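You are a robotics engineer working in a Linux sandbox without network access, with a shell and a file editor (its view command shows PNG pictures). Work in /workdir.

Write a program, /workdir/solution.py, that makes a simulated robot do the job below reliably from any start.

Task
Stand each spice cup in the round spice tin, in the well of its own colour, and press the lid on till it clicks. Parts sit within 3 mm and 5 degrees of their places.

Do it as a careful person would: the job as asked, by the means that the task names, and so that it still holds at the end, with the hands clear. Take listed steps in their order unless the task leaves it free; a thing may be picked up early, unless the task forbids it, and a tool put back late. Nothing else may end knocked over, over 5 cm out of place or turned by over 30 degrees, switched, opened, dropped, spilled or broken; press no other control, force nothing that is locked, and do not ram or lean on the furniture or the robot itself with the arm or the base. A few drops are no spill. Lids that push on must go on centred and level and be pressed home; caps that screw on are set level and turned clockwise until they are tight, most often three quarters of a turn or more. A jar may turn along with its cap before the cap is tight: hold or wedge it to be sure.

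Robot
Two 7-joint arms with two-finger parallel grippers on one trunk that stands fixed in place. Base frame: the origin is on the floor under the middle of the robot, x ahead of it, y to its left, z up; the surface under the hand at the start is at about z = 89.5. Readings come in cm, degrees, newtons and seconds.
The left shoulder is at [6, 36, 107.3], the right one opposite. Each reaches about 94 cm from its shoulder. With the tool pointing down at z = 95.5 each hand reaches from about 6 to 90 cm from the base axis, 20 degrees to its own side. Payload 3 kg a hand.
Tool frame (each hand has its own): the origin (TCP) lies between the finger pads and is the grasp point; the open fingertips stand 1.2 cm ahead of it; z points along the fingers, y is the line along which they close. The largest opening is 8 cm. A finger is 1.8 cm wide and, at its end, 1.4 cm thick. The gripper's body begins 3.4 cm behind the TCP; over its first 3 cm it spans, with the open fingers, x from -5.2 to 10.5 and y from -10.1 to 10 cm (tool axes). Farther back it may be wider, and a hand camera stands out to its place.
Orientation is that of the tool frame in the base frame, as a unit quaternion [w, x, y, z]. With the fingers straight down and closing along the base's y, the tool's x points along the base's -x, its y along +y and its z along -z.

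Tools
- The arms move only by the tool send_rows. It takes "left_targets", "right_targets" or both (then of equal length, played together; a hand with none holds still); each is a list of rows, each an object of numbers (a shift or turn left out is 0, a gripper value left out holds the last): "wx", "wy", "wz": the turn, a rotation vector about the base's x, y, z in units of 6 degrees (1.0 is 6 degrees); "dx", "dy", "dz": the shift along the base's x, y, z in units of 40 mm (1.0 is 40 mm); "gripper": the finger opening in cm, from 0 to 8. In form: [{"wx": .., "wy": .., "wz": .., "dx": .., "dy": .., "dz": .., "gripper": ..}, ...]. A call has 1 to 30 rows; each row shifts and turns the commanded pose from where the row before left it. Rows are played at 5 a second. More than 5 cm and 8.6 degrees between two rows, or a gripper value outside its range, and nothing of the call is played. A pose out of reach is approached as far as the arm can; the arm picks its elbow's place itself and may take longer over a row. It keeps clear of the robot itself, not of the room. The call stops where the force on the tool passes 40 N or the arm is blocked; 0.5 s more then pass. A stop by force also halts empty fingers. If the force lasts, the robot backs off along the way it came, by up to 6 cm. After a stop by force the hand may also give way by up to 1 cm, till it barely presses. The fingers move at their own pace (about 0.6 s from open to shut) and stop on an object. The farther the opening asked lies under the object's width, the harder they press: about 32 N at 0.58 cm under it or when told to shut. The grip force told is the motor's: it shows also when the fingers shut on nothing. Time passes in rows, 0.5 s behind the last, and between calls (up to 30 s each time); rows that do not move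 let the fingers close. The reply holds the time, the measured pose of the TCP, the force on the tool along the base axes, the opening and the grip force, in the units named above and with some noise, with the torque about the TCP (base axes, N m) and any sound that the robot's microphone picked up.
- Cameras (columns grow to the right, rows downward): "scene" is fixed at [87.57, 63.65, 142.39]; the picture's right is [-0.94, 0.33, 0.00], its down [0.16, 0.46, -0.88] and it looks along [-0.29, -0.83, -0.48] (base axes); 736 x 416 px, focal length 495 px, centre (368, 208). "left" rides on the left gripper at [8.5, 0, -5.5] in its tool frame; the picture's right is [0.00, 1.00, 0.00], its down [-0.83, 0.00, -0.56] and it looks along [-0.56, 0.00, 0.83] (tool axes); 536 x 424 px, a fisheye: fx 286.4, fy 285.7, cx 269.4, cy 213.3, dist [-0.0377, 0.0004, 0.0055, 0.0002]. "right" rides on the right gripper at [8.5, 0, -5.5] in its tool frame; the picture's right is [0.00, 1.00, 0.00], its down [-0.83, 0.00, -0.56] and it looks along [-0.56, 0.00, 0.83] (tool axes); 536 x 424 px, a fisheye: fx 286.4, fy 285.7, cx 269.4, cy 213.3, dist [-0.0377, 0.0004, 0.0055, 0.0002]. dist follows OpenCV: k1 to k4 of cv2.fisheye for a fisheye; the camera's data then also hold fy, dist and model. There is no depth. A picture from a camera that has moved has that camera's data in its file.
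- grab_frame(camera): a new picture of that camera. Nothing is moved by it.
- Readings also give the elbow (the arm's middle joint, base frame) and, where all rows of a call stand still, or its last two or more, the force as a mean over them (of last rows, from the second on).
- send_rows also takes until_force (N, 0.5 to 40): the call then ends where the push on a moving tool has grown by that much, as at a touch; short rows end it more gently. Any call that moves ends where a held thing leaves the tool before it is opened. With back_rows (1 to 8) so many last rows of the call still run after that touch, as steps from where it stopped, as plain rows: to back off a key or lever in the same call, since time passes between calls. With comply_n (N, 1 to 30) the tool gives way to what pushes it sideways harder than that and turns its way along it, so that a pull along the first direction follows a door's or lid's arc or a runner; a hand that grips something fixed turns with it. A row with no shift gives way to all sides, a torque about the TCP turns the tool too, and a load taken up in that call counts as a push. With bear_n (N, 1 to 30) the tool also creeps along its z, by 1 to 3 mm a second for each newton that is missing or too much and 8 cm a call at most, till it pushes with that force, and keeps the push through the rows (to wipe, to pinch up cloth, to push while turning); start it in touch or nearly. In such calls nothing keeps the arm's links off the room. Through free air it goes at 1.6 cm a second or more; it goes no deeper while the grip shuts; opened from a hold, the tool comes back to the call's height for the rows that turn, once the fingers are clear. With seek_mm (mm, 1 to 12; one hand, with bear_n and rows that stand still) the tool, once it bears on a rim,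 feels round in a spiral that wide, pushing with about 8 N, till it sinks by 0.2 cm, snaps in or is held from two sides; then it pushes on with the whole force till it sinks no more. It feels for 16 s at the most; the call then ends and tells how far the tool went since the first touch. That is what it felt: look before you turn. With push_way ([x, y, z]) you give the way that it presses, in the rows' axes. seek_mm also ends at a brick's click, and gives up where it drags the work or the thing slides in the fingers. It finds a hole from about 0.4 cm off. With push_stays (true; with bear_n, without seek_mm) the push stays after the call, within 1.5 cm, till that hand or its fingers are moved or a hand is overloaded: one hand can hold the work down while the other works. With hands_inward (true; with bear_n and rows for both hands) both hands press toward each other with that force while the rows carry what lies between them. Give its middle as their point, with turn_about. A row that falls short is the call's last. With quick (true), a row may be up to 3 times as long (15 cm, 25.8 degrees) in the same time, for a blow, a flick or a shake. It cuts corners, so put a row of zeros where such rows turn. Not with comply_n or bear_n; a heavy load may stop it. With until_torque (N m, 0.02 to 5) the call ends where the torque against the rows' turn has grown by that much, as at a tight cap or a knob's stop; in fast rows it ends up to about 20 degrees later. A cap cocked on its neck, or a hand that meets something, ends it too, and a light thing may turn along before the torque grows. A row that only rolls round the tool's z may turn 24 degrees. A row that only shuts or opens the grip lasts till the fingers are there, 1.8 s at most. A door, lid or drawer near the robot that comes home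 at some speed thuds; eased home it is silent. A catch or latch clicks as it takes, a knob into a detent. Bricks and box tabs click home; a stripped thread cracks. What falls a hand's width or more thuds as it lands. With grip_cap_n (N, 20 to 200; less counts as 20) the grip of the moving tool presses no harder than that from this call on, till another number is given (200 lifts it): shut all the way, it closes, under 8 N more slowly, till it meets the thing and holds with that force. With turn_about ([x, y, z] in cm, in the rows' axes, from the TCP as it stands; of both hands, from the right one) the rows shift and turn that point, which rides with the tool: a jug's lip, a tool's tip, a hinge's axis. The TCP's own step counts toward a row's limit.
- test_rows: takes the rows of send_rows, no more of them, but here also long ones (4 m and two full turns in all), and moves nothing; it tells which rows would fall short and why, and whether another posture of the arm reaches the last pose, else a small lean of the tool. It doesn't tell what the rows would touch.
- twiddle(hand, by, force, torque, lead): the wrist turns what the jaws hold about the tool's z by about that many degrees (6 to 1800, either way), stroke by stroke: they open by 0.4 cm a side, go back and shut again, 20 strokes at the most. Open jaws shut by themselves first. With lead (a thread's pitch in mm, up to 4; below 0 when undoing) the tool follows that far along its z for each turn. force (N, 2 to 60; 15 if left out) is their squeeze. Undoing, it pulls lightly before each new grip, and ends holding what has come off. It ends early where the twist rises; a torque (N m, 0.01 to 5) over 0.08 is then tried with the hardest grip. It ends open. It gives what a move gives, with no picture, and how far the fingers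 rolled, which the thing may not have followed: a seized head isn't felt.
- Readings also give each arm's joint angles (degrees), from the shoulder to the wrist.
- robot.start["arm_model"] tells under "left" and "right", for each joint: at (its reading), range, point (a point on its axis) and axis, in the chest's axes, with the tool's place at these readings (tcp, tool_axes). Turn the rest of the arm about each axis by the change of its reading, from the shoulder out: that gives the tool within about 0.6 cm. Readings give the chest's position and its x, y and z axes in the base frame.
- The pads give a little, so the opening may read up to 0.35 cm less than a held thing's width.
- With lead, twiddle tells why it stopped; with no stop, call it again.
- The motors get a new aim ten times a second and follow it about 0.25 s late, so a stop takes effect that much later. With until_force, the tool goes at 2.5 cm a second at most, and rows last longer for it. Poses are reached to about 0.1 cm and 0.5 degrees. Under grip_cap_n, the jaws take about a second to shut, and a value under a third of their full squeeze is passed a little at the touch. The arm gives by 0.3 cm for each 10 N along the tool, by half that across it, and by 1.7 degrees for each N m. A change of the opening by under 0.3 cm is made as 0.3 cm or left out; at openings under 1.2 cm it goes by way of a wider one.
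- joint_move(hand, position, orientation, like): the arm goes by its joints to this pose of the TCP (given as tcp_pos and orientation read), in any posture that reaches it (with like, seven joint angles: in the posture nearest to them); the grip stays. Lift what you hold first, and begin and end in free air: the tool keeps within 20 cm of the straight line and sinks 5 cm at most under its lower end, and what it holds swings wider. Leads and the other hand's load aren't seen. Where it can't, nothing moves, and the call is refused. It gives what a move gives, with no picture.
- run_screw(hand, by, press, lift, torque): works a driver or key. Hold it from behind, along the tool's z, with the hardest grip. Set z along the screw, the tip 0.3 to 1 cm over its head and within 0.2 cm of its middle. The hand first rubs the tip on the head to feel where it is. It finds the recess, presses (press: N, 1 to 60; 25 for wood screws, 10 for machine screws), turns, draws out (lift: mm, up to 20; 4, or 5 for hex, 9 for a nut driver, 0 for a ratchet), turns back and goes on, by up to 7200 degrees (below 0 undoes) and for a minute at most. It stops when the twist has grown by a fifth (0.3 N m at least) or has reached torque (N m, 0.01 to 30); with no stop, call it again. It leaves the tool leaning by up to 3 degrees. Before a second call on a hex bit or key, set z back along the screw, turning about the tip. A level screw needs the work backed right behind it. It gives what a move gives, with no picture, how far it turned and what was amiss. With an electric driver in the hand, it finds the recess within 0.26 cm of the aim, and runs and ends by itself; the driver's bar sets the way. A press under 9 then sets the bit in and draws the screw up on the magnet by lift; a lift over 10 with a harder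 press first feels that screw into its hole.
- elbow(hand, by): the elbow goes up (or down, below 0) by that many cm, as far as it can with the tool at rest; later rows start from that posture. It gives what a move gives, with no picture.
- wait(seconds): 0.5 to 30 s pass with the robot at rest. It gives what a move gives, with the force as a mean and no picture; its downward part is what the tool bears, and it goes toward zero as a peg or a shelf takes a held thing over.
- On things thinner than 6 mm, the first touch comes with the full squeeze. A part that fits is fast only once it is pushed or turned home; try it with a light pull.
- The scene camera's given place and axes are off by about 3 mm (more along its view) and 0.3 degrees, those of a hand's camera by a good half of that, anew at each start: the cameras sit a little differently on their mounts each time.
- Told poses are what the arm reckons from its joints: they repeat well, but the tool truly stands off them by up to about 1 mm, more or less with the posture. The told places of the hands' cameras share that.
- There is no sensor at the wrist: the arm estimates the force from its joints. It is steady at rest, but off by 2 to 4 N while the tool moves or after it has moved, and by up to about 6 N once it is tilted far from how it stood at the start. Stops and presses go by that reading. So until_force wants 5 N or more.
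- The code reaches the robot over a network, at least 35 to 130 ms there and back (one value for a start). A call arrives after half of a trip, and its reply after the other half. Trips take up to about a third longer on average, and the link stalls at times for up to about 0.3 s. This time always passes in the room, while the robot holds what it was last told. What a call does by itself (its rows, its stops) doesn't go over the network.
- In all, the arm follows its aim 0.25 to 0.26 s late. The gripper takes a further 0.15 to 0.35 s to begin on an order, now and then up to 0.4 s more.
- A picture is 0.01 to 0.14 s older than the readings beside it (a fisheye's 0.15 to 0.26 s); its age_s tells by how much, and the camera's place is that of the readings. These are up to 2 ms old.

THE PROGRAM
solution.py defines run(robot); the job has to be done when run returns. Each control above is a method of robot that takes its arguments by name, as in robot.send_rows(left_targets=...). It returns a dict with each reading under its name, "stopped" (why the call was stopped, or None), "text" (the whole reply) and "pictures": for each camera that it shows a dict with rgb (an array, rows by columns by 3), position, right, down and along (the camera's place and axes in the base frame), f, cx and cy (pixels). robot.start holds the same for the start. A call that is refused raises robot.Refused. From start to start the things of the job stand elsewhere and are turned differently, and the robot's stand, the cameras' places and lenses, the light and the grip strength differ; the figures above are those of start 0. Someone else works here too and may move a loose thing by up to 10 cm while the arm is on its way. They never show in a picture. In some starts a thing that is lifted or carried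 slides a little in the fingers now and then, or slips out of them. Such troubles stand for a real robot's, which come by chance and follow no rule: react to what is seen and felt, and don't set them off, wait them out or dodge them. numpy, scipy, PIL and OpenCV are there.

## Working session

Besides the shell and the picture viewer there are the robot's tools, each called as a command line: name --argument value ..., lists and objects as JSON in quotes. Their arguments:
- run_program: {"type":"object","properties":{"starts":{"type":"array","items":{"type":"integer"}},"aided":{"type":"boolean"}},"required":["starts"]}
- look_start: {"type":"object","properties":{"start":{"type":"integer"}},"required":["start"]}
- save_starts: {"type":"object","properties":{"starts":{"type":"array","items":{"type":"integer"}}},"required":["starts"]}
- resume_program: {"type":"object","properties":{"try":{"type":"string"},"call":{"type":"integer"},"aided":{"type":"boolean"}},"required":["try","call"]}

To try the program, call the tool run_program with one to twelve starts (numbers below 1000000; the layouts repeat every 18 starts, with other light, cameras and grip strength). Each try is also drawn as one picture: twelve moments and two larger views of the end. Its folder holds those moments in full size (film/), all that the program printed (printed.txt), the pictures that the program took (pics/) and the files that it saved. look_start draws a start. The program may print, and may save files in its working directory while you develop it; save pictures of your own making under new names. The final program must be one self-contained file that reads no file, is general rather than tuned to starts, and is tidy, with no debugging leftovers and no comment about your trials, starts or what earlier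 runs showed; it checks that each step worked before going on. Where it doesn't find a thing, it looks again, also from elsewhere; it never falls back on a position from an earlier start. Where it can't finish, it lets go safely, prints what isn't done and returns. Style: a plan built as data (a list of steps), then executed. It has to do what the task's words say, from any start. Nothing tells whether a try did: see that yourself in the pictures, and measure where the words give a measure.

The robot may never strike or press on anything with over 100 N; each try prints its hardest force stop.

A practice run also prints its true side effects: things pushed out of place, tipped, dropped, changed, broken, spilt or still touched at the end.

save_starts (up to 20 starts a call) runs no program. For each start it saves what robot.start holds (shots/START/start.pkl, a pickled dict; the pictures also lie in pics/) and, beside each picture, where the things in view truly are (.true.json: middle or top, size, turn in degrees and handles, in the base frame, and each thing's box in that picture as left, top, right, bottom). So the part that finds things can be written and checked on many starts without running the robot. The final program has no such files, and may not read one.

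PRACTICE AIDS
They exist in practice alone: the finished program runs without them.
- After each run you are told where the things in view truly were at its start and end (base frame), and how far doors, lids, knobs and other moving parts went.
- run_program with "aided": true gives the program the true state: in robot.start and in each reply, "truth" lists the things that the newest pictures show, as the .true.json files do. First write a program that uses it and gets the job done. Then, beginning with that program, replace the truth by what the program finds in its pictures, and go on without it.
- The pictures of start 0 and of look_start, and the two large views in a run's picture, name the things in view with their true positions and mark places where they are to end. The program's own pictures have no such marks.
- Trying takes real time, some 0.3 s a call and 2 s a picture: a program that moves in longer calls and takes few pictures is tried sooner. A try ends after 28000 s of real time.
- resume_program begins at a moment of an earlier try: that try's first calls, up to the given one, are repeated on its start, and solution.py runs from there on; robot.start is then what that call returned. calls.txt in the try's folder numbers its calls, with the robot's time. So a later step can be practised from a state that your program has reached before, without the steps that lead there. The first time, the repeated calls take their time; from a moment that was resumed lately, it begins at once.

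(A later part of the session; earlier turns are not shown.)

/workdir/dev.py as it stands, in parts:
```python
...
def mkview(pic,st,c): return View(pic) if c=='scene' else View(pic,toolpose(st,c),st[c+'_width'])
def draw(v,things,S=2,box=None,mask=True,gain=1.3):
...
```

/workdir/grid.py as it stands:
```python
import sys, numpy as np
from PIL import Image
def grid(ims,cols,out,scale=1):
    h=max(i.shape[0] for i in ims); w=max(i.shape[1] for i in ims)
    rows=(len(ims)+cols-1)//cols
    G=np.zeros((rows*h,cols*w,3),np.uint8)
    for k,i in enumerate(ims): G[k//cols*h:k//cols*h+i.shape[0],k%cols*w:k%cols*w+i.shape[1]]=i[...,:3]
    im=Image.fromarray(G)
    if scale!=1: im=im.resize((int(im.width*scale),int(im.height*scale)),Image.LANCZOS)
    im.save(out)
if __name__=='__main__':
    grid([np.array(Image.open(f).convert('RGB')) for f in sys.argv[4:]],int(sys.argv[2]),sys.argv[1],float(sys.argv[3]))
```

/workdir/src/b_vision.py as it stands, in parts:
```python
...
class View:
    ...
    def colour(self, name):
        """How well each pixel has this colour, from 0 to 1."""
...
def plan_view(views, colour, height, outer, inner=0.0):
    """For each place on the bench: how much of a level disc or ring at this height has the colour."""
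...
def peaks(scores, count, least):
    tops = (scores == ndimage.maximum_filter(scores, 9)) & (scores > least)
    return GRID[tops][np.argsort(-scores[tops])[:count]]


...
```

```bash
cd /workdir && cat probe2.py && cat dump.py && python dump.py | head -150
```

```text
import numpy as np, pickle, time
from scipy.spatial.transform import Rotation as Rot
np.set_printoptions(suppress=True)
DOWN=np.array([[-1.,0,0],[0,1,0],[0,0,-1]])
def ori(yaw=0,tilt=0,roll=0):
    return Rot.from_euler('z',yaw,degrees=True).as_matrix()@Rot.from_euler('y',-tilt,degrees=True).as_matrix()@Rot.from_euler('x',roll,degrees=True).as_matrix()@DOWN
class B:
    def __init__(s,robot): s.r=robot; s.last=robot.start; s.log=[]; s.T={t['name']:t for t in robot.start['truth']}; s.cmd={h:s.pose(h) for h in ('left','right')}
    def pose(s,h):
        q=s.last[h+'_orientation']; return np.array(s.last[h+'_tcp_pos']),Rot.from_quat([q[1],q[2],q[3],q[0]]).as_matrix()
    def rep(s,h,tag):
        p1,R1=s.pose(h); p,R=s.cmd[h]
        ex=[l[:70] for l in s.last['text'].split('\n') if not l.startswith(('left_','right_','chest','clock','stops so far')) and 'joints allow' not in l]
        print(tag,h,np.round(p,2),'err',np.round(p1-p,2),np.round(Rot.from_matrix(R1@R.T).as_rotvec(degrees=True),2),'F',s.last[h+'_contact_force'],s.last[h+'_moment'],'w',s.last[h+'_width'],s.last[h+'_finger_force'],s.last['clock'],ex)
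    def move(s,h,p,R,g=None,step=3.5,hold=0,**kw):
        p0,R0=s.pose(h); d=np.array(p)-p0; w=Rot.from_matrix(R@R0.T).as_rotvec(degrees=True)
        n=int(max(1,np.ceil(np.linalg.norm(d)/step),np.ceil(np.linalg.norm(w)/7)))
        row=dict(dx=d[0]/n/4,dy=d[1]/n/4,dz=d[2]/n/4,wx=w[0]/n/6,wy=w[1]/n/6,wz=w[2]/n/6)
        row={k:float(v) for k,v in row.items()}
        if g is not None: row['gripper']=g
        s.last=s.r.send_rows(**{h+'_targets':[row]*n+[{'dx':0.}]*hold},**kw)
        s.cmd[h]=(np.array(p,float),R); s.rep(h,'move')
    def grip(s,h,g):
        s.last=s.r.send_rows(**{h+'_targets':[{'gripper':g}]}); s.rep(h,'grip')
    def wait(s,h,t=.5):
        s.last=s.r.wait(seconds=t); s.rep(h,'wait')
    def shot(s,c,tag):
        r=s.r.grab_frame(camera=c)
        s.log.append((tag,c,{k:v for k,v in r.items()},{k:v for k,v in s.last.items() if k!='pictures'}))
        for t in r['truth']: s.T[t['name']]=t
        print('   shot',len(s.log)-1,tag,r['pictures'][c]['position'],r['pictures'][c]['along'])
        return r
    def look(s,h,p,R,tag,g=None):
        s.move(h,p,R,g); s.wait(h); return s.shot(h,tag)
def run(robot):
    b=B(robot); h='right'
    T=b.T
    tin=np.array(T['spice tin']['centre'][:2]); lid=np.array(T['spice tin lid']['centre'][:2])
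    b.move(h,[*tin,106],ori()); b.shot(h,'tin moving')
    b.wait(h); b.shot(h,'tin')
    b.look(h,[*tin,100],ori(),'tin')
    tin=np.array(T['spice tin']['centre'][:2])
    b.look(h,[*tin,100],ori(),'tin')
    b.look(h,[tin[0]+4,tin[1],101],ori(),'tin')
    b.look(h,[tin[0]-5,tin[1],100],ori(),'tin')
    b.look(h,[*tin,101],ori(90),'tin')
    b.look(h,[*tin,101],ori(-90),'tin')
    b.look(h,[*tin,108],ori(-170),'tin')
    b.move(h,[*tin,106],ori(-80)); b.move(h,[*tin,106],ori(0))
    names=['turmeric','chilli','elachi','salt','jeera','pepper','cloves']
    for n,off in [('elachi',0),('jeera',0.15),('cloves',0),('chilli',-.3),('salt',0)]:
        c=np.array(T[n+' cup']['centre'][:2])
        b.look(h,[*c,101],ori(),n,3.5)
        b.look(h,[*c,97],ori(),n)
        b.move(h,[*c,94.05],ori())
        b.grip(h,0); b.wait(h); b.shot(h,n+' gripped')
        b.look(h,[*c,101],ori(),n+' lifted')
        tin=np.array(T['spice tin']['centre'][:2])
        a=T['spice tin']['yaw']+90+names.index(n)*360/7
        w=tin+5.8*np.array([np.cos(np.radians(a)),np.sin(np.radians(a))])+[off,0]
        R=ori((a+90)%180-90)
        b.look(h,[*w,101],R,n+' over')
        b.look(h,[*w,96],R,n+' low')
        b.move(h,[*w,93.9],R,step=.3,until_force=6); b.wait(h); b.shot(h,n+' down')
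        b.grip(h,2.4); b.wait(h); b.shot(h,n+' released')
        b.look(h,[*w,101],R,n+' placed'); print('TRUE',T[n+' cup'],T['spice tin']['centre'],w)
    tin=np.array(T['spice tin']['centre'][:2]); lid=np.array(T['spice tin lid']['centre'][:2])
    b.look(h,[*tin,103],ori(),'tin full')
    b.look(h,[*lid,103],ori(),'lid',5)
    b.look(h,[lid[0]-8,lid[1],98],ori(),'lid')
    b.look(h,[*lid,97],ori(),'lid')
    b.look(h,[*lid,92.8],ori(),'lid')
    b.grip(h,0); b.wait(h); b.shot(h,'lid gripped')
    b.look(h,[*lid,100.5],ori(),'lid lifted')
    b.look(h,[*tin,100.5],ori(),'lid over'); b.shot('scene','lid over')
    b.move(h,[*tin,96],ori(),step=.3,until_force=6); b.wait(h); b.shot(h,'lid touch'); b.shot('scene','lid touch')
    b.move(h,[*tin,95.5],ori(),step=.15,until_force=30); b.wait(h); b.shot(h,'lid pressed'); b.shot('scene','lid pressed')
    b.grip(h,5)
    b.look(h,[*tin,104],ori(),'lid done'); b.shot('scene','lid done'); print('TRUE',T['spice tin lid'],T['spice tin'])
    pickle.dump(b.log,open('log.pkl','wb'))
import pickle, json, glob, sys, numpy as np
from PIL import Image
for i in range(18):
    s=pickle.load(open(f'shots/{i}/start.pkl','rb'))
    th={}
    for c in ['scene','left','right']:
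        for t in json.load(open(f'shots/{i}/pics/000_{c}.true.json'))['things']:
            th.setdefault(t['name'],t).setdefault('cams',[]).append(c[0])
    print('==',i,s['left_tcp_pos'],s['right_tcp_pos'],s['chest position'],s['pictures']['scene']['position'],s['pictures']['scene']['f'], s['left_orientation'], s['right_orientation'])
    for n,t in th.items(): print('   ',n,t.get('centre'),t.get('size'),t.get('yaw'),t.get('foot_top_z'),''.join(t['cams']), '' if 'size' in t else t)
== 0 [55.82, 23.73, 116.54] [62.85, -28.34, 124.59] [-0.01, 0.01, 107.3] [ 87.57  63.65 142.39] 495.4 [0.0, 0.0, 1.0, 0.0] [0.0, 0.0, 1.0, 0.0]
    spice tin [73.9, -26.9, 92.3] [17.5, 17.5, 5.6] 170.0 [89.5, 95.1] slr 
    turmeric cup [71.4, 15.7, 91.9] [4.7, 4.7, 4.9] 108.0 [89.5, 94.4] slr 
    chilli cup [76.9, -10.3, 91.9] [4.7, 4.7, 4.9] -35.0 [89.5, 94.4] slr 
    elachi cup [66.8, -10.4, 91.9] [4.7, 4.7, 4.9] 87.0 [89.5, 94.4] slr 
    salt cup [75.1, -0.5, 91.9] [4.7, 4.7, 4.9] 48.0 [89.5, 94.4] slr 
    jeera cup [59.8, -9.6, 91.9] [4.7, 4.7, 4.9] -163.0 [89.5, 94.4] slr 
    pepper cup [87.3, 12.8, 91.9] [4.7, 4.7, 4.9] -55.0 [89.5, 94.4] slr 
    cloves cup [61.3, -0.1, 91.9] [4.7, 4.7, 4.9] -108.0 [89.5, 94.4] slr 
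    masala cup [61.0, 10.1, 91.9] [5.8, 5.8, 4.9] -82.0 [89.5, 94.4] slr 
    spice tin lid [73.5, -50.5, 91.5] [18.3, 18.3, 4.0] 18.0 [89.5, 93.5] slr 
    water jug [95.0, -19.3, 97.0] [15.6, 10.7, 15.0] 90.0 [89.5, 104.5] slr 
== 1 [58.87, 27.13, 117.6] [60.78, -23.26, 115.88] [0.0, 0.02, 107.3] [ 23.47 -90.79 138.41] 521.8 [0.0, 0.001, 1.0, -0.001] [0.0, -0.001, 1.0, 0.0]
    spice tin [62.0, -22.2, 92.3] [17.5, 17.5, 5.6] 0.0 [89.5, 95.1] slr 
    turmeric cup [54.4, -2.9, 91.9] [4.7, 4.7, 4.9] -141.0 [89.5, 94.4] slr 
    chilli cup [78.8, -7.1, 91.9] [4.7, 4.7, 4.9] -65.0 [89.5, 94.4] slr 
    elachi cup [57.9, 18.8, 91.9] [4.7, 4.7, 4.9] -121.0 [89.5, 94.4] slr 
    salt cup [61.2, 8.8, 91.9] [4.7, 4.7, 4.9] -102.0 [89.5, 94.4] slr 
    jeera cup [62.4, -6.4, 91.9] [4.7, 4.7, 4.9] -107.0 [89.5, 94.4] slr 
    pepper cup [70.8, 0.9, 91.9] [4.7, 4.7, 4.9] 68.0 [89.5, 94.4] slr 
    cloves cup [70.3, -8.3, 91.9] [4.7, 4.7, 4.9] 39.0 [89.5, 94.4] slr 
    masala cup [73.6, 19.9, 91.9] [5.8, 5.8, 4.9] -91.0 [89.5, 94.4] slr 
    spice tin lid [66.3, -45.1, 91.5] [18.3, 18.3, 4.0] 102.0 [89.5, 93.5] slr 
    water jug [90.0, -14.3, 97.0] [15.6, 10.7, 15.0] 90.0 [89.5, 104.5] slr 
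    dial [85.0, -49.0, 94.3] None None None slr {'name': 'dial', 'centre': [85.0, -49.0, 94.3], 'moves': 'turns', 'axis': [0.0, 0.0, -1.0], 'pivot': [85.0, -49.0, 93.4], 'now': 0.0, 'shut_open': [0.0, 355.0], 'box': [612, 263, 661, 299], 'cams': ['s', 'l', 'r']}
    fourth bench drawer [72.9, -31.3, 76.2] None None None slr {'name': 'fourth bench drawer', 'centre': [72.9, -31.3, 76.2], 'handles': [[49.1, -31.3, 78.8]], 'moves': 'slides', 'axis': [-1.0, 0.0, 0.0], 'now': 0.0, 'shut_open': [0.0, 39.0], 'box': [337, 260, 449, 416], 'cams': ['s', 'l', 'r']}
    enamel mug [85.0, 50.9, 93.8] [12.1, 8.2, 8.5] 90.0 [89.5, 98.0] slr 
    filter tap [101.1, -35.0, 108.7] None None None slr {'name': 'filter tap', 'centre': [101.1, -35.0, 108.7], 'handles': [[100.6, -35.0, 109.7]], 'moves': 'turns', 'axis': [0.0, 1.0, 0.0], 'pivot': [102.0, -35.0, 106.8], 'now': -0.0, 'shut_open': [0.0, 50.0], 'box': [652, 130, 664, 152], 'cams': ['s', 'l', 'r']}
    cup of amasi starter [85.0, 3.0, 92.8] [6.0, 5.8, 6.5] -90.0 [89.5, 96.0] slr 
== 2 [45.67, 16.35, 124.68] [49.07, -25.91, 115.25] [-0.02, -0.0, 107.31] [ 53.83  70.9  122.62] 571.5 [0.0, 0.0, 1.0, 0.0] [0.0, -0.001, 1.0, 0.0]
    spice tin [64.4, -26.1, 92.3] [17.5, 17.5, 5.6] -88.0 [89.5, 95.1] slr 
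    turmeric cup [55.7, 5.7, 91.9] [4.7, 4.7, 4.9] -91.0 [89.5, 94.4] slr 
    chilli cup [78.2, -24.0, 91.9] [4.7, 4.7, 4.9] -156.0 [89.5, 94.4] slr 
    elachi cup [67.5, -7.2, 91.9] [4.7, 4.7, 4.9] -72.0 [89.5, 94.4] slr 
    salt cup [54.9, 16.1, 91.9] [4.7, 4.7, 4.9] 147.0 [89.5, 94.4] slr 
    jeera cup [75.9, -12.2, 91.9] [4.7, 4.7, 4.9] -113.0 [89.5, 94.4] slr 
    pepper cup [74.3, 13.3, 91.9] [4.7, 4.7, 4.9] -125.0 [89.5, 94.4] slr 
    cloves cup [56.8, -9.8, 91.9] [4.7, 4.7, 4.9] 162.0 [89.5, 94.4] slr 
    masala cup [66.3, 2.4, 91.9] [5.8, 5.8, 4.9] -21.0 [89.5, 94.4] slr 
    spice tin lid [65.8, -49.8, 91.5] [18.3, 18.3, 4.0] 42.0 [89.5, 93.5] slr 
== 3 [64.1, 26.56, 117.67] [63.96, -26.45, 119.44] [-0.0, 0.0, 107.29] [ 22.62  67.1  140.29] 562.2 [0.0, 0.0, 1.0, 0.0] [0.001, -0.001, 1.0, -0.001]
    spice tin [66.0, -15.5, 92.3] [17.5, 17.5, 5.6] -90.0 [89.5, 95.1] slr 
    turmeric cup [56.5, 21.6, 91.9] [4.7, 4.7, 4.9] -162.0 [89.5, 94.4] slr 
    chilli cup [64.1, 6.5, 91.9] [4.7, 4.7, 4.9] 168.0 [89.5, 94.4] slr 
    elachi cup [56.8, 8.6, 91.9] [4.7, 4.7, 4.9] -104.0 [89.5, 94.4] slr 
    salt cup [53.5, -13.1, 91.9] [4.7, 4.7, 4.9] -85.0 [89.5, 94.4] slr 
    jeera cup [70.9, 22.9, 91.9] [4.7, 4.7, 4.9] -50.0 [89.5, 94.4] slr 
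    pepper cup [54.1, -0.6, 91.9] [4.7, 4.7, 4.9] -5.0 [89.5, 94.4] slr 
    cloves cup [66.2, -2.5, 91.9] [4.7, 4.7, 4.9] 84.0 [89.5, 94.4] slr 
    masala cup [75.7, 4.8, 91.9] [5.8, 5.8, 4.9] -90.0 [89.5, 94.4] slr 
    spice tin lid [69.5, -37.1, 91.5] [18.3, 18.3, 4.0] 2.0 [89.5, 93.5] slr 
    dial [85.0, -44.0, 94.3] None None None slr {'name': 'dial', 'centre': [85.0, -44.0, 94.3], 'moves': 'turns', 'axis': [0.0, 0.0, -1.0], 'pivot': [85.0, -44.0, 93.4], 'now': 0.0, 'shut_open': [0.0, 355.0], 'box': [328, 147, 354, 164], 'cams': ['s', 'l', 'r']}
    cup of amasi starter [85.0, 8.0, 92.8] [6.0, 5.8, 6.5] -90.0 [89.5, 96.0] slr 
    filter tap [101.1, -30.0, 108.7] None None None slr {'name': 'filter tap', 'centre': [101.1, -30.0, 108.7], 'handles': [[100.6, -30.0, 109.7]], 'moves': 'turns', 'axis': [0.0, 1.0, 0.0], 'pivot': [102.0, -30.0, 106.8], 'now': -0.0, 'shut_open': [0.0, 50.0], 'cams': ['s', 'l', 'r']}
    kitchen timer [85.0, -44.0, 91.2] [6.2, 6.2, 3.4] -90.0 [89.5, 92.9] slr 
    water jug [90.0, -9.3, 97.0] [15.6, 10.7, 15.0] 90.0 [89.5, 104.5] slr 
    third bench drawer [72.9, 21.2, 76.2] None None None slr {'name': 'third bench drawer', 'centre': [72.9, 21.2, 76.2], 'handles': [[49.1, 21.3, 78.8]], 'moves': 'slides', 'axis': [-1.0, 0.0, 0.0], 'now': 0.0, 'shut_open': [0.0, 39.0], 'box': [327, 333, 388, 416], 'cams': ['s', 'l', 'r']}
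== 4 [56.1, 21.41, 121.95] [47.77, -24.76, 119.99] [-0.01, 0.0, 107.3] [  5.85 -86.28 123.06] 571.5 [0.0, 0.0, 1.0, 0.0] [0.0, 0.0, 1.0, 0.0]
    spice tin [62.5, -21.0, 92.3] [17.5, 17.5, 5.6] -86.0 [89.5, 95.1] slr 
    turmeric cup [54.6, 9.1, 91.9] [4.7, 4.7, 4.9] -140.0 [89.5, 94.4] slr 
    chilli cup [79.0, -19.7, 91.9] [4.7, 4.7, 4.9] -178.0 [89.5, 94.4] slr 
    elachi cup [66.9, 3.3, 91.9] [4.7, 4.7, 4.9] -82.0 [89.5, 94.4] slr 
    salt cup [73.2, -5.5, 91.9] [4.7, 4.7, 4.9] 58.0 [89.5, 94.4] slr 
    jeera cup [56.6, -3.3, 91.9] [4.7, 4.7, 4.9] -111.0 [89.5, 94.4] slr 
    pepper cup [68.8, 16.1, 91.9] [4.7, 4.7, 4.9] -142.0 [89.5, 94.4] slr 
    cloves cup [64.4, -5.6, 91.9] [4.7, 4.7, 4.9] -104.0 [89.5, 94.4] slr 
    masala cup [60.1, 17.8, 91.9] [5.8, 5.8, 4.9] 66.0 [89.5, 94.4] slr 
    spice tin lid [66.7, -45.3, 91.5] [18.3, 18.3, 4.0] -32.0 [89.5, 93.5] slr 
== 5 [47.19, 29.87, 114.77] [49.81, -18.57, 118.15] [-0.01, 0.02, 107.31] [124.46  49.74 140.03] 523.6 [0.001, -0.001, 1.0, 0.0] [0.0, 0.0, 1.0, 0.0]
    spice tin [67.6, -10.0, 92.3] [17.5, 17.5, 5.6] -93.0 [89.5, 95.1] slr 
    turmeric cup [63.5, 19.1, 91.9] [4.7, 4.7, 4.9] -90.0 [89.5, 94.4] slr 
    chilli cup [59.5, 10.4, 91.9] [4.7, 4.7, 4.9] 42.0 [89.5, 94.4] slr 
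    elachi cup [73.5, 16.9, 91.9] [4.7, 4.7, 4.9] -7.0 [89.5, 94.4] slr 
    salt cup [78.9, 29.8, 91.9] [4.7, 4.7, 4.9] 86.0 [89.5, 94.4] slr 
    jeera cup [61.5, 3.3, 91.9] [4.7, 4.7, 4.9] -91.0 [89.5, 94.4] slr 
    pepper cup [69.3, 30.4, 91.9] [4.7, 4.7, 4.9] 117.0 [89.5, 94.4] slr 
    cloves cup [82.5, -1.6, 91.9] [4.7, 4.7, 4.9] 70.0 [89.5, 94.4] slr 
    masala cup [80.5, 8.8, 91.9] [5.8, 5.8, 4.9] 159.0 [89.5, 94.4] slr 
    spice tin lid [69.0, -32.7, 91.5] [18.3, 18.3, 4.0] -174.0 [89.5, 93.5] slr 
== 6 [58.09, 37.18, 115.88] [62.51, -15.55, 124.38] [0.01, 0.0, 107.31] [108.83  61.71 144.22] 527.5 [0.0, 0.0, 1.0, 0.0] [0.001, 0.004, 1.0, 0.003]
    spice tin [65.2, -5.7, 92.3] [17.5, 17.5, 5.6] -81.0 [89.5, 95.1] slr 
    turmeric cup [67.3, 25.5, 91.9] [4.7, 4.7, 4.9] 99.0 [89.5, 94.4] slr 
    chilli cup [76.0, 25.8, 91.9] [4.7, 4.7, 4.9] 89.0 [89.5, 94.4] slr 
    elachi cup [57.2, 16.7, 91.9] [4.7, 4.7, 4.9] -74.0 [89.5, 94.4] slr 
    salt cup [76.3, 9.1, 91.9] [4.7, 4.7, 4.9] 33.0 [89.5, 94.4] slr 
    jeera cup [55.8, 9.9, 91.9] [4.7, 4.7, 4.9] -92.0 [89.5, 94.4] slr 
    pepper cup [74.6, 17.4, 91.9] [4.7, 4.7, 4.9] -83.0 [89.5, 94.4] slr 
    cloves cup [66.9, 13.4, 91.9] [4.7, 4.7, 4.9] -110.0 [89.5, 94.4] slr 
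    masala cup [57.7, 25.3, 91.9] [5.8, 5.8, 4.9] -5.0 [89.5, 94.4] slr 
    spice tin lid [65.0, -31.3, 91.5] [18.3, 18.3, 4.0] -112.0 [89.5, 93.5] slr 
    cup of amasi starter [85.0, 18.0, 92.8] [6.0, 5.8, 6.5] -90.0 [89.5, 96.0] slr 
    dial [85.0, -34.0, 94.3] None None None slr {'name': 'dial', 'centre': [85.0, -34.0, 94.3], 'moves': 'turns', 'axis': [0.0, 0.0, -1.0], 'pivot': [85.0, -34.0, 93.4], 'now': 0.0, 'shut_open': [0.0, 355.0], 'box': [94, 197, 132, 223], 'cams': ['s', 'l', 'r']}
    filter tap [101.1, -20.0, 108.7] None None None slr {'name': 'filter tap', 'centre': [101.1, -20.0, 108.7], 'handles': [[100.6, -20.0, 109.7]], 'moves': 'turns', 'axis': [0.0, 1.0, 0.0], 'pivot': [102.0, -20.0, 106.8], 'now': -0.0, 'shut_open': [0.0, 50.0], 'box': [2, 181, 15, 209], 'cams': ['s', 'l', 'r']}
    third bench drawer [72.9, 31.2, 76.2] None None None slr {'name': 'third bench drawer', 'centre': [72.9, 31.2, 76.2], 'handles': [[49.1, 31.2, 78.8]], 'moves': 'slides', 'axis': [-1.0, 0.0, 0.0], 'now': 0.0, 'shut_open': [0.0, 39.0], 'cams': ['s', 'l', 'r']}
    water jug [90.0, 0.7, 97.0] [15.6, 10.7, 15.0] 90.0 [89.5, 104.5] slr 
    kitchen timer [85.0, -34.0, 91.2] [6.2, 6.2, 3.4] -90.0 [89.5, 92.9] slr 
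== 7 [56.04, 28.25, 116.16] [50.2, -16.25, 120.96] [-0.01, -0.03, 107.31] [ 94.45  65.02 132.34] 521.6 [0.0, 0.0, 1.0, 0.0] [0.0, -0.001, 1.0, 0.0]
    spice tin [64.6, -14.3, 92.3] [17.5, 17.5, 5.6] -100.0 [89.5, 95.1] slr 
    turmeric cup [56.1, 12.8, 91.9] [4.7, 4.7, 4.9] -108.0 [89.5, 94.4] slr 
    chilli cup [79.8, -5.8, 91.9] [4.7, 4.7, 4.9] -177.0 [89.5, 94.4] slr 
    elachi cup [60.7, 0.2, 91.9] [4.7, 4.7, 4.9] 168.0 [89.5, 94.4] slr 
    salt cup [56.8, 24.3, 91.9] [4.7, 4.7, 4.9] -160.0 [89.5, 94.4] slr 
    jeera cup [63.1, 8.0, 91.9] [4.7, 4.7, 4.9] 175.0 [89.5, 94.4] slr 
    pepper cup [68.9, 22.1, 91.9] [4.7, 4.7, 4.9] -128.0 [89.5, 94.4] slr 
    cloves cup [74.5, 2.3, 91.9] [4.7, 4.7, 4.9] -175.0 [89.5, 94.4] slr 
    masala cup [73.9, 12.8, 91.9] [5.8, 5.8, 4.9] -92.0 [89.5, 94.4] slr 
    spice tin lid [63.1, -36.9, 91.5] [18.3, 18.3, 4.0] -170.0 [89.5, 93.5] slr 
    cup of amasi starter [85.0, 8.0, 92.8] [6.0, 5.8, 6.5] -90.0 [89.5, 96.0] slr 
    third bench drawer [72.9, 21.2, 76.2] None None None slr {'name': 'third bench drawer', 'centre': [72.9, 21.2, 76.2], 'handles': [[49.1, 21.3, 78.8]], 'moves': 'slides', 'axis': [-1.0, 0.0, 0.0], 'now': 0.0, 'shut_open': [0.0, 39.0], 'cams': ['s', 'l', 'r']}
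== 8 [51.58, 26.53, 114.05] [63.62, -22.88, 122.73] [-0.01, -0.0, 107.3] [ 86.9  -90.16 138.64] 571.5 [0.001, 0.0, 1.0, -0.001] [0.0, 0.0, 1.0, 0.0]
    spice tin [62.5, -11.1, 92.3] [17.5, 17.5, 5.6] -89.0 [89.5, 95.1] slr 
    turmeric cup [62.1, 29.0, 91.9] [4.7, 4.7, 4.9] -67.0 [89.5, 94.4] slr 
    chilli cup [79.9, -3.4, 91.9] [4.7, 4.7, 4.9] 23.0 [89.5, 94.4] slr 
    elachi cup [58.4, 11.4, 91.9] [4.7, 4.7, 4.9] -111.0 [89.5, 94.4] slr 
    salt cup [77.6, 29.7, 91.9] [4.7, 4.7, 4.9] -87.0 [89.5, 94.4] slr 
    jeera cup [56.9, 3.9, 91.9] [4.7, 4.7, 4.9] -90.0 [89.5, 94.4] slr 
    pepper cup [81.8, -16.9, 91.9] [4.7, 4.7, 4.9] -2.0 [89.5, 94.4] slr 
    cloves cup [72.2, 5.0, 91.9] [4.7, 4.7, 4.9] -89.0 [89.5, 94.4] slr 
    masala cup [70.2, 16.6, 91.9] [5.8, 5.8, 4.9] -6.0 [89.5, 94.4] slr 
    spice tin lid [64.3, -35.3, 91.5] [18.3, 18.3, 4.0] -29.0 [89.5, 93.5] slr 
    dial [85.0, -39.0, 94.3] None None None slr {'name': 'dial', 'centre': [85.0, -39.0, 94.3], 'moves': 'turns', 'axis': [0.0, 0.0, -1.0], 'pivot': [85.0, -39.0, 93.4], 'now': 0.0, 'shut_open': [0.0, 355.0], 'box': [476, 357, 534, 409], 'cams': ['s', 'l', 'r']}
    filter tap [101.1, -25.0, 108.7] None None None slr {'name': 'filter tap', 'centre': [101.1, -25.0, 108.7], 'handles': [[100.6, -25.0, 109.7]], 'moves': 'turns', 'axis': [0.0, 1.0, 0.0], 'pivot': [102.0, -25.0, 106.8], 'now': -0.0, 'shut_open': [0.0, 50.0], 'box': [671, 218, 687, 253], 'cams': ['s', 'l', 'r']}
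    kitchen timer [85.0, -39.0, 91.2] [6.2, 6.2, 3.4] -90.0 [89.5, 92.9] slr 
    cup of amasi starter [85.0, 13.0, 92.8] [6.0, 5.8, 6.5] -90.0 [89.5, 96.0] slr 
    water jug [90.0, -4.3, 97.0] [15.6, 10.7, 15.0] 90.0 [89.5, 104.5] slr 
    third bench drawer [72.9, 26.2, 76.2] None None None slr {'name': 'third bench drawer', 'centre': [72.9, 26.2, 76.2], 'handles': [[49.1, 26.3, 78.8]], 'moves': 'slides', 'axis': [-1.0, 0.0, 0.0], 'now': 0.0, 'shut_open': [0.0, 39.0], 'cams': ['s', 'l', 'r']}
== 9 [47.43, 26.61, 121.03] [53.76, -18.58, 123.77] [0.0, 0.0, 107.31] [ 88.14 112.13 156.69] 571.5 [0.0, -0.001, 1.0, 0.0] [-0.001, 0.001, 1.0, 0.0]
    spice tin [76.0, -10.5, 92.3] [17.5, 17.5, 5.6] -90.0 [89.5, 95.1] slr 
    turmeric cup [62.0, -2.8, 91.9] [4.7, 4.7, 4.9] -20.0 [89.5, 94.4] slr 
    chilli cup [78.5, 16.1, 91.9] [4.7, 4.7, 4.9] 142.0 [89.5, 94.4] slr 
    elachi cup [75.5, 24.5, 91.9] [4.7, 4.7, 4.9] -179.0 [89.5, 94.4] slr 
    salt cup [67.3, 25.9, 91.9] [4.7, 4.7, 4.9] -144.0 [89.5, 94.4] slr 
    jeera cup [66.7, 5.8, 91.9] [4.7, 4.7, 4.9] -53.0 [89.5, 94.4] slr 
    pepper cup [86.7, 4.9, 91.9] [4.7, 4.7, 4.9] -167.0 [89.5, 94.4] slr 
    cloves cup [76.4, 7.7, 91.9] [4.7, 4.7, 4.9] -106.0 [89.5, 94.4] slr 
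    masala cup [86.2, 30.4, 91.9] [5.8, 5.8, 4.9] -48.0 [89.5, 94.4] slr 
    spice tin lid [73.8, -31.6, 91.5] [18.3, 18.3, 4.0] 79.0 [89.5, 93.5] slr 
== 10 [58.53, 11.62, 118.81] [53.94, -33.36, 114.01] [0.01, 0.0, 107.28] [ 97.57  57.95 132.42] 498.0 [0.0, 0.001, 1.0, 0.0] [-0.001, 0.0, 1.0, 0.0]
    spice tin [67.2, -24.3, 92.3] [17.5, 17.5, 5.6] -90.0 [89.5, 95.1] slr 
    turmeric cup [58.8, 3.3, 91.9] [4.7, 4.7, 4.9] -32.0 [89.5, 94.4] slr 
    chilli cup [80.6, -21.8, 91.9] [4.7, 4.7, 4.9] -163.0 [89.5, 94.4] slr 
    elachi cup [62.4, -3.8, 91.9] [4.7, 4.7, 4.9] -90.0 [89.5, 94.4] slr 
    salt cup [62.2, 12.8, 91.9] [4.7, 4.7, 4.9] -124.0 [89.5, 94.4] slr 
    jeera cup [65.0, -10.3, 91.9] [4.7, 4.7, 4.9] -89.0 [89.5, 94.4] slr 
    pepper cup [74.0, -11.0, 91.9] [4.7, 4.7, 4.9] -75.0 [89.5, 94.4] slr 
    cloves cup [79.5, 12.9, 91.9] [4.7, 4.7, 4.9] -27.0 [89.5, 94.4] slr 
    masala cup [73.1, 3.7, 91.9] [5.8, 5.8, 4.9] -88.0 [89.5, 94.4] slr 
    spice tin lid [70.3, -49.8, 91.5] [18.3, 18.3, 4.0] 55.0 [89.5, 93.5] slr 
    cup of amasi starter [90.0, -2.0, 92.8] [6.0, 5.8, 6.5] -90.0 [89.5, 96.0] slr 
    fourth bench drawer [77.9, -36.3, 76.2] None None None slr {'name': 'fourth bench drawer', 'centre': [77.9, -36.3, 76.2], 'handles': [[54.1, -36.3, 78.8]], 'moves': 'slides', 'axis': [-1.0, 0.0, 0.0], 'now': 0.0, 'shut_open': [0.0, 39.0], 'cams': ['s', 'l', 'r']}Traceback (most recent call last):
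  File "/workdir/dump.py", line 10, in <module>
    for n,t in th.items(): print('   ',n,t.get('centre'),t.get('size'),t.get('yaw'),t.get('foot_top_z'),''.join(t['cams']), '' if 'size' in t else t)
                           ~~~~~^^^^^^^^^^^^^^^^^^^^^^^^^^^^^^^^^^^^^^^^^^^^^^^^^^^^^^^^^^^^^^^^^^^^^^^^^^^^^^^^^^^^^^^^^^^^^^^^^^^^^^^^^^^^^^^^^^^^^
BrokenPipeError: [Errno 32] Broken pipe
```

```bash
cd /workdir && python dump.py 2>/dev/null | sed -n '151,300p' | cut -c1-110; cat > t_blue.py <<'E'
from dev import *
ims=[]
for i in (0,2,8,9):
    s=pickle.load(open(f'shots/{i}/start.pkl','rb'))
    views=[mkview(s['pictures'][c],s,c) for c in ['left','right']]
    name='blue'
    a=plan_view(views, name, 2.6, SHAPES[name].radius); b=plan_view(views, name, 2.6, 5.0, 4.0)
    sc=a-.7*b
    print(i,[ (p[:2].tolist()) for p in peaks(sc,8,.1)])
    for v in views:
        ims.append(draw(v,[],1)); ims.append(np.dstack([v.colour('blue')*255]*3).astype(np.uint8))
grid(ims,4,'view/blue.png',.8)
E
python t_blue.py
```

```text
== 11 [51.57, 24.24, 122.39] [57.33, -25.79, 115.35] [-0.01, -0.01, 107.31] [ 27.34  66.33 132.4 ] 571.5 [0.0,
    spice tin [73.4, -10.9, 92.3] [17.5, 17.5, 5.6] -100.0 [89.5, 95.1] slr 
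    turmeric cup [67.9, 19.8, 91.9] [4.7, 4.7, 4.9] 5.0 [89.5, 94.4] slr 
    chilli cup [92.5, -17.6, 91.9] [4.7, 4.7, 4.9] -161.0 [89.5, 94.4] slr 
    elachi cup [64.3, 11.3, 91.9] [4.7, 4.7, 4.9] -159.0 [89.5, 94.4] slr 
    salt cup [71.5, 29.7, 91.9] [4.7, 4.7, 4.9] 91.0 [89.5, 94.4] slr 
    jeera cup [67.8, 3.7, 91.9] [4.7, 4.7, 4.9] -87.0 [89.5, 94.4] slr 
    pepper cup [74.2, 10.5, 91.9] [4.7, 4.7, 4.9] -88.0 [89.5, 94.4] slr 
    cloves cup [82.5, 7.9, 91.9] [4.7, 4.7, 4.9] -131.0 [89.5, 94.4] slr 
    masala cup [77.4, 17.9, 91.9] [5.8, 5.8, 4.9] -86.0 [89.5, 94.4] slr 
    spice tin lid [77.0, -33.9, 91.5] [18.3, 18.3, 4.0] 0.0 [89.5, 93.5] slr 
== 12 [52.12, 25.6, 121.08] [61.71, -23.92, 113.96] [-0.0, 0.0, 107.3] [ 74.36  80.43 122.74] 566.7 [0.0, -0.0
    spice tin [71.0, -10.5, 92.3] [17.5, 17.5, 5.6] -90.0 [89.5, 95.1] slr 
    turmeric cup [71.7, 15.8, 91.9] [4.7, 4.7, 4.9] -43.0 [89.5, 94.4] slr 
    chilli cup [80.1, 12.9, 91.9] [4.7, 4.7, 4.9] 123.0 [89.5, 94.4] slr 
    elachi cup [63.5, 12.7, 91.9] [4.7, 4.7, 4.9] 105.0 [89.5, 94.4] slr 
    salt cup [63.5, 30.1, 91.9] [4.7, 4.7, 4.9] 149.0 [89.5, 94.4] slr 
    jeera cup [62.4, 5.0, 91.9] [4.7, 4.7, 4.9] -83.0 [89.5, 94.4] slr 
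    pepper cup [72.1, 5.7, 91.9] [4.7, 4.7, 4.9] -12.0 [89.5, 94.4] slr 
    cloves cup [86.7, -17.2, 91.9] [4.7, 4.7, 4.9] -7.0 [89.5, 94.4] slr 
    masala cup [80.8, 22.8, 91.9] [5.8, 5.8, 4.9] -80.0 [89.5, 94.4] slr 
    spice tin lid [68.5, -31.6, 91.5] [18.3, 18.3, 4.0] 82.0 [89.5, 93.5] slr 
    dial [90.0, -39.0, 94.3] None None None slr {'name': 'dial', 'centre': [90.0, -39.0, 94.3], 'moves': 'turn
    kitchen timer [90.0, -39.0, 91.2] [6.2, 6.2, 3.4] -90.0 [89.5, 92.9] slr 
    fourth bench drawer [77.9, -21.3, 76.2] None None None slr {'name': 'fourth bench drawer', 'centre': [77.9
    water jug [95.0, -4.3, 97.0] [15.6, 10.7, 15.0] 90.0 [89.5, 104.5] slr 
    filter tap [106.1, -25.0, 108.7] None None None slr {'name': 'filter tap', 'centre': [106.1, -25.0, 108.7]
== 13 [49.41, 16.34, 124.02] [50.26, -33.71, 114.34] [0.0, -0.0, 107.31] [ 99.02  60.65 128.48] 544.7 [0.0, 0.
    spice tin [63.0, -20.2, 92.3] [17.5, 17.5, 5.6] -87.0 [89.5, 95.1] slr 
    turmeric cup [65.6, 20.9, 91.9] [4.7, 4.7, 4.9] 18.0 [89.5, 94.4] slr 
    chilli cup [79.0, -16.3, 91.9] [4.7, 4.7, 4.9] -18.0 [89.5, 94.4] slr 
    elachi cup [56.1, -2.2, 91.9] [4.7, 4.7, 4.9] -122.0 [89.5, 94.4] slr 
    salt cup [63.3, 10.2, 91.9] [4.7, 4.7, 4.9] -16.0 [89.5, 94.4] slr 
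    jeera cup [55.6, 11.6, 91.9] [4.7, 4.7, 4.9] -171.0 [89.5, 94.4] slr 
    pepper cup [76.4, -4.0, 91.9] [4.7, 4.7, 4.9] -41.0 [89.5, 94.4] slr 
    cloves cup [67.9, -1.4, 91.9] [4.7, 4.7, 4.9] 55.0 [89.5, 94.4] slr 
    masala cup [72.8, 7.7, 91.9] [5.8, 5.8, 4.9] -152.0 [89.5, 94.4] slr 
    spice tin lid [65.4, -44.9, 91.5] [18.3, 18.3, 4.0] 57.0 [89.5, 93.5] slr 
    dial [85.0, -49.0, 94.3] None None None slr {'name': 'dial', 'centre': [85.0, -49.0, 94.3], 'moves': 'turn
    kitchen timer [85.0, -49.0, 91.2] [6.2, 6.2, 3.4] -90.0 [89.5, 92.9] slr 
    fourth bench drawer [72.9, -31.3, 76.2] None None None slr {'name': 'fourth bench drawer', 'centre': [72.9
== 14 [53.14, 13.6, 121.84] [53.77, -31.61, 119.77] [-0.0, 0.01, 107.29] [  1.83 -89.09 131.02] 571.5 [0.0, 0.
    spice tin [70.9, -20.4, 92.3] [17.5, 17.5, 5.6] 93.0 [89.5, 95.1] slr 
    turmeric cup [66.1, 17.1, 91.9] [4.7, 4.7, 4.9] 62.0 [89.5, 94.4] slr 
    chilli cup [75.1, -2.7, 91.9] [4.7, 4.7, 4.9] 164.0 [89.5, 94.4] slr 
    elachi cup [78.0, 20.1, 91.9] [4.7, 4.7, 4.9] -112.0 [89.5, 94.4] slr 
    salt cup [63.3, 7.3, 91.9] [4.7, 4.7, 4.9] -180.0 [89.5, 94.4] slr 
    jeera cup [57.3, 16.3, 91.9] [4.7, 4.7, 4.9] 122.0 [89.5, 94.4] slr 
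    pepper cup [56.5, -4.8, 91.9] [4.7, 4.7, 4.9] -24.0 [89.5, 94.4] slr 
    cloves cup [64.7, -3.1, 91.9] [4.7, 4.7, 4.9] -81.0 [89.5, 94.4] slr 
    masala cup [76.2, 7.3, 91.9] [5.8, 5.8, 4.9] 162.0 [89.5, 94.4] slr 
    spice tin lid [68.5, -43.7, 91.5] [18.3, 18.3, 4.0] -68.0 [89.5, 93.5] slr 
    dial [85.0, -49.0, 94.3] None None None slr {'name': 'dial', 'centre': [85.0, -49.0, 94.3], 'moves': 'turn
    cup of amasi starter [85.0, 3.0, 92.8] [6.0, 5.8, 6.5] -90.0 [89.5, 96.0] slr 
== 15 [64.32, 22.81, 123.59] [51.23, -20.05, 115.22] [0.0, 0.01, 107.31] [ 19.24  57.8  132.22] 571.5 [0.001, 
    spice tin [71.0, -15.5, 92.3] [17.5, 17.5, 5.6] -90.0 [89.5, 95.1] slr 
    turmeric cup [73.0, -0.1, 91.9] [4.7, 4.7, 4.9] -83.0 [89.5, 94.4] slr 
    chilli cup [82.9, -1.9, 91.9] [4.7, 4.7, 4.9] 158.0 [89.5, 94.4] slr 
    elachi cup [78.8, 14.6, 91.9] [4.7, 4.7, 4.9] 61.0 [89.5, 94.4] slr 
    salt cup [61.0, 3.0, 91.9] [4.7, 4.7, 4.9] 74.0 [89.5, 94.4] slr 
    jeera cup [62.0, 16.1, 91.9] [4.7, 4.7, 4.9] 176.0 [89.5, 94.4] slr 
    pepper cup [70.2, 20.4, 91.9] [4.7, 4.7, 4.9] -145.0 [89.5, 94.4] slr 
    cloves cup [84.8, -14.0, 91.9] [4.7, 4.7, 4.9] -116.0 [89.5, 94.4] slr 
    masala cup [68.6, 7.1, 91.9] [5.8, 5.8, 4.9] -90.0 [89.5, 94.4] slr 
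    spice tin lid [72.0, -37.9, 91.5] [18.3, 18.3, 4.0] -17.0 [89.5, 93.5] slr 
    cup of amasi starter [90.0, 8.0, 92.8] [6.0, 5.8, 6.5] -90.0 [89.5, 96.0] slr 
== 16 [48.63, 22.5, 115.1] [54.89, -28.13, 120.97] [-0.01, 0.01, 107.3] [  7.15  54.17 121.1 ] 571.5 [-0.001, 
    spice tin [66.0, -15.5, 92.3] [17.5, 17.5, 5.6] -90.0 [89.5, 95.1] slr 
    turmeric cup [54.9, 21.7, 91.9] [4.7, 4.7, 4.9] 130.0 [89.5, 94.4] slr 
    chilli cup [78.7, -2.2, 91.9] [4.7, 4.7, 4.9] -91.0 [89.5, 94.4] slr 
    elachi cup [84.8, 16.1, 91.9] [4.7, 4.7, 4.9] 50.0 [89.5, 94.4] slr 
    salt cup [63.2, 5.7, 91.9] [4.7, 4.7, 4.9] 120.0 [89.5, 94.4] slr 
    jeera cup [64.1, 21.4, 91.9] [4.7, 4.7, 4.9] -104.0 [89.5, 94.4] slr 
    pepper cup [74.5, 6.0, 91.9] [4.7, 4.7, 4.9] 66.0 [89.5, 94.4] slr 
    cloves cup [60.5, -2.6, 91.9] [4.7, 4.7, 4.9] 5.0 [89.5, 94.4] slr 
    masala cup [74.0, 20.9, 91.9] [5.8, 5.8, 4.9] -172.0 [89.5, 94.4] slr 
    spice tin lid [68.7, -36.1, 91.5] [18.3, 18.3, 4.0] 176.0 [89.5, 93.5] slr 
    dial [85.0, -44.0, 94.3] None None None slr {'name': 'dial', 'centre': [85.0, -44.0, 94.3], 'moves': 'turn
== 17 [54.98, 22.05, 118.0] [66.8, -20.28, 115.77] [0.01, 0.02, 107.31] [ 12.4   66.63 124.44] 571.5 [0.0, 0.0
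    spice tin [66.0, -10.5, 92.3] [17.5, 17.5, 5.6] -90.0 [89.5, 95.1] slr 
    turmeric cup [57.3, 6.0, 91.9] [4.7, 4.7, 4.9] 65.0 [89.5, 94.4] slr 
    chilli cup [65.5, 3.1, 91.9] [4.7, 4.7, 4.9] 31.0 [89.5, 94.4] slr 
    elachi cup [63.6, 18.4, 91.9] [4.7, 4.7, 4.9] -4.0 [89.5, 94.4] slr 
    salt cup [73.5, 5.3, 91.9] [4.7, 4.7, 4.9] -106.0 [89.5, 94.4] slr 
    jeera cup [59.7, 32.4, 91.9] [4.7, 4.7, 4.9] 143.0 [89.5, 94.4] slr 
    pepper cup [65.9, 10.5, 91.9] [4.7, 4.7, 4.9] -85.0 [89.5, 94.4] slr 
    cloves cup [80.8, 22.0, 91.9] [4.7, 4.7, 4.9] -169.0 [89.5, 94.4] slr 
    masala cup [72.0, 20.3, 91.9] [5.8, 5.8, 4.9] 151.0 [89.5, 94.4] slr 
    spice tin lid [67.6, -32.6, 91.5] [18.3, 18.3, 4.0] 10.0 [89.5, 93.5] slr 
    dial [85.0, -39.0, 94.3] None None None slr {'name': 'dial', 'centre': [85.0, -39.0, 94.3], 'moves': 'turn
    water jug [90.0, -4.3, 97.0] [15.6, 10.7, 15.0] 90.0 [89.5, 104.5] slr 
    filter tap [101.1, -25.0, 108.7] None None None slr {'name': 'filter tap', 'centre': [101.1, -25.0, 108.7]
    kitchen timer [85.0, -39.0, 91.2] [6.2, 6.2, 3.4] -90.0 [89.5, 92.9] slr 
    fourth bench drawer [72.9, -21.3, 76.2] None None None slr {'name': 'fourth bench drawer', 'centre': [72.9
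    cup of amasi starter [85.0, 13.0, 92.8] [6.0, 5.8, 6.5] -90.0 [89.5, 96.0] slr 
0 [[90.5, -71.5], [91.0, -16.0], [96.0, -75.0], [94.5, -19.5], [60.0, -9.5], [100.5, -12.0], [105.0, -18.0], [71.0, -22.0]]
2 [[85.0, -70.5], [85.0, -16.5], [99.5, -11.5], [89.5, -74.5], [104.5, -18.0], [73.5, -11.0], [98.0, -18.5], [59.0, -28.0]]
8 [[93.5, 3.5], [85.0, -58.0], [86.0, -2.5], [88.5, -63.5], [91.5, -60.5], [104.5, 13.5], [95.5, -2.5], [57.0, 4.0]]
9 [[94.5, -3.5], [95.0, -54.5], [105.5, -68.0], [102.0, -64.5], [107.0, -3.0], [100.0, 0.0], [66.5, 6.0], [109.5, 4.5]]
```

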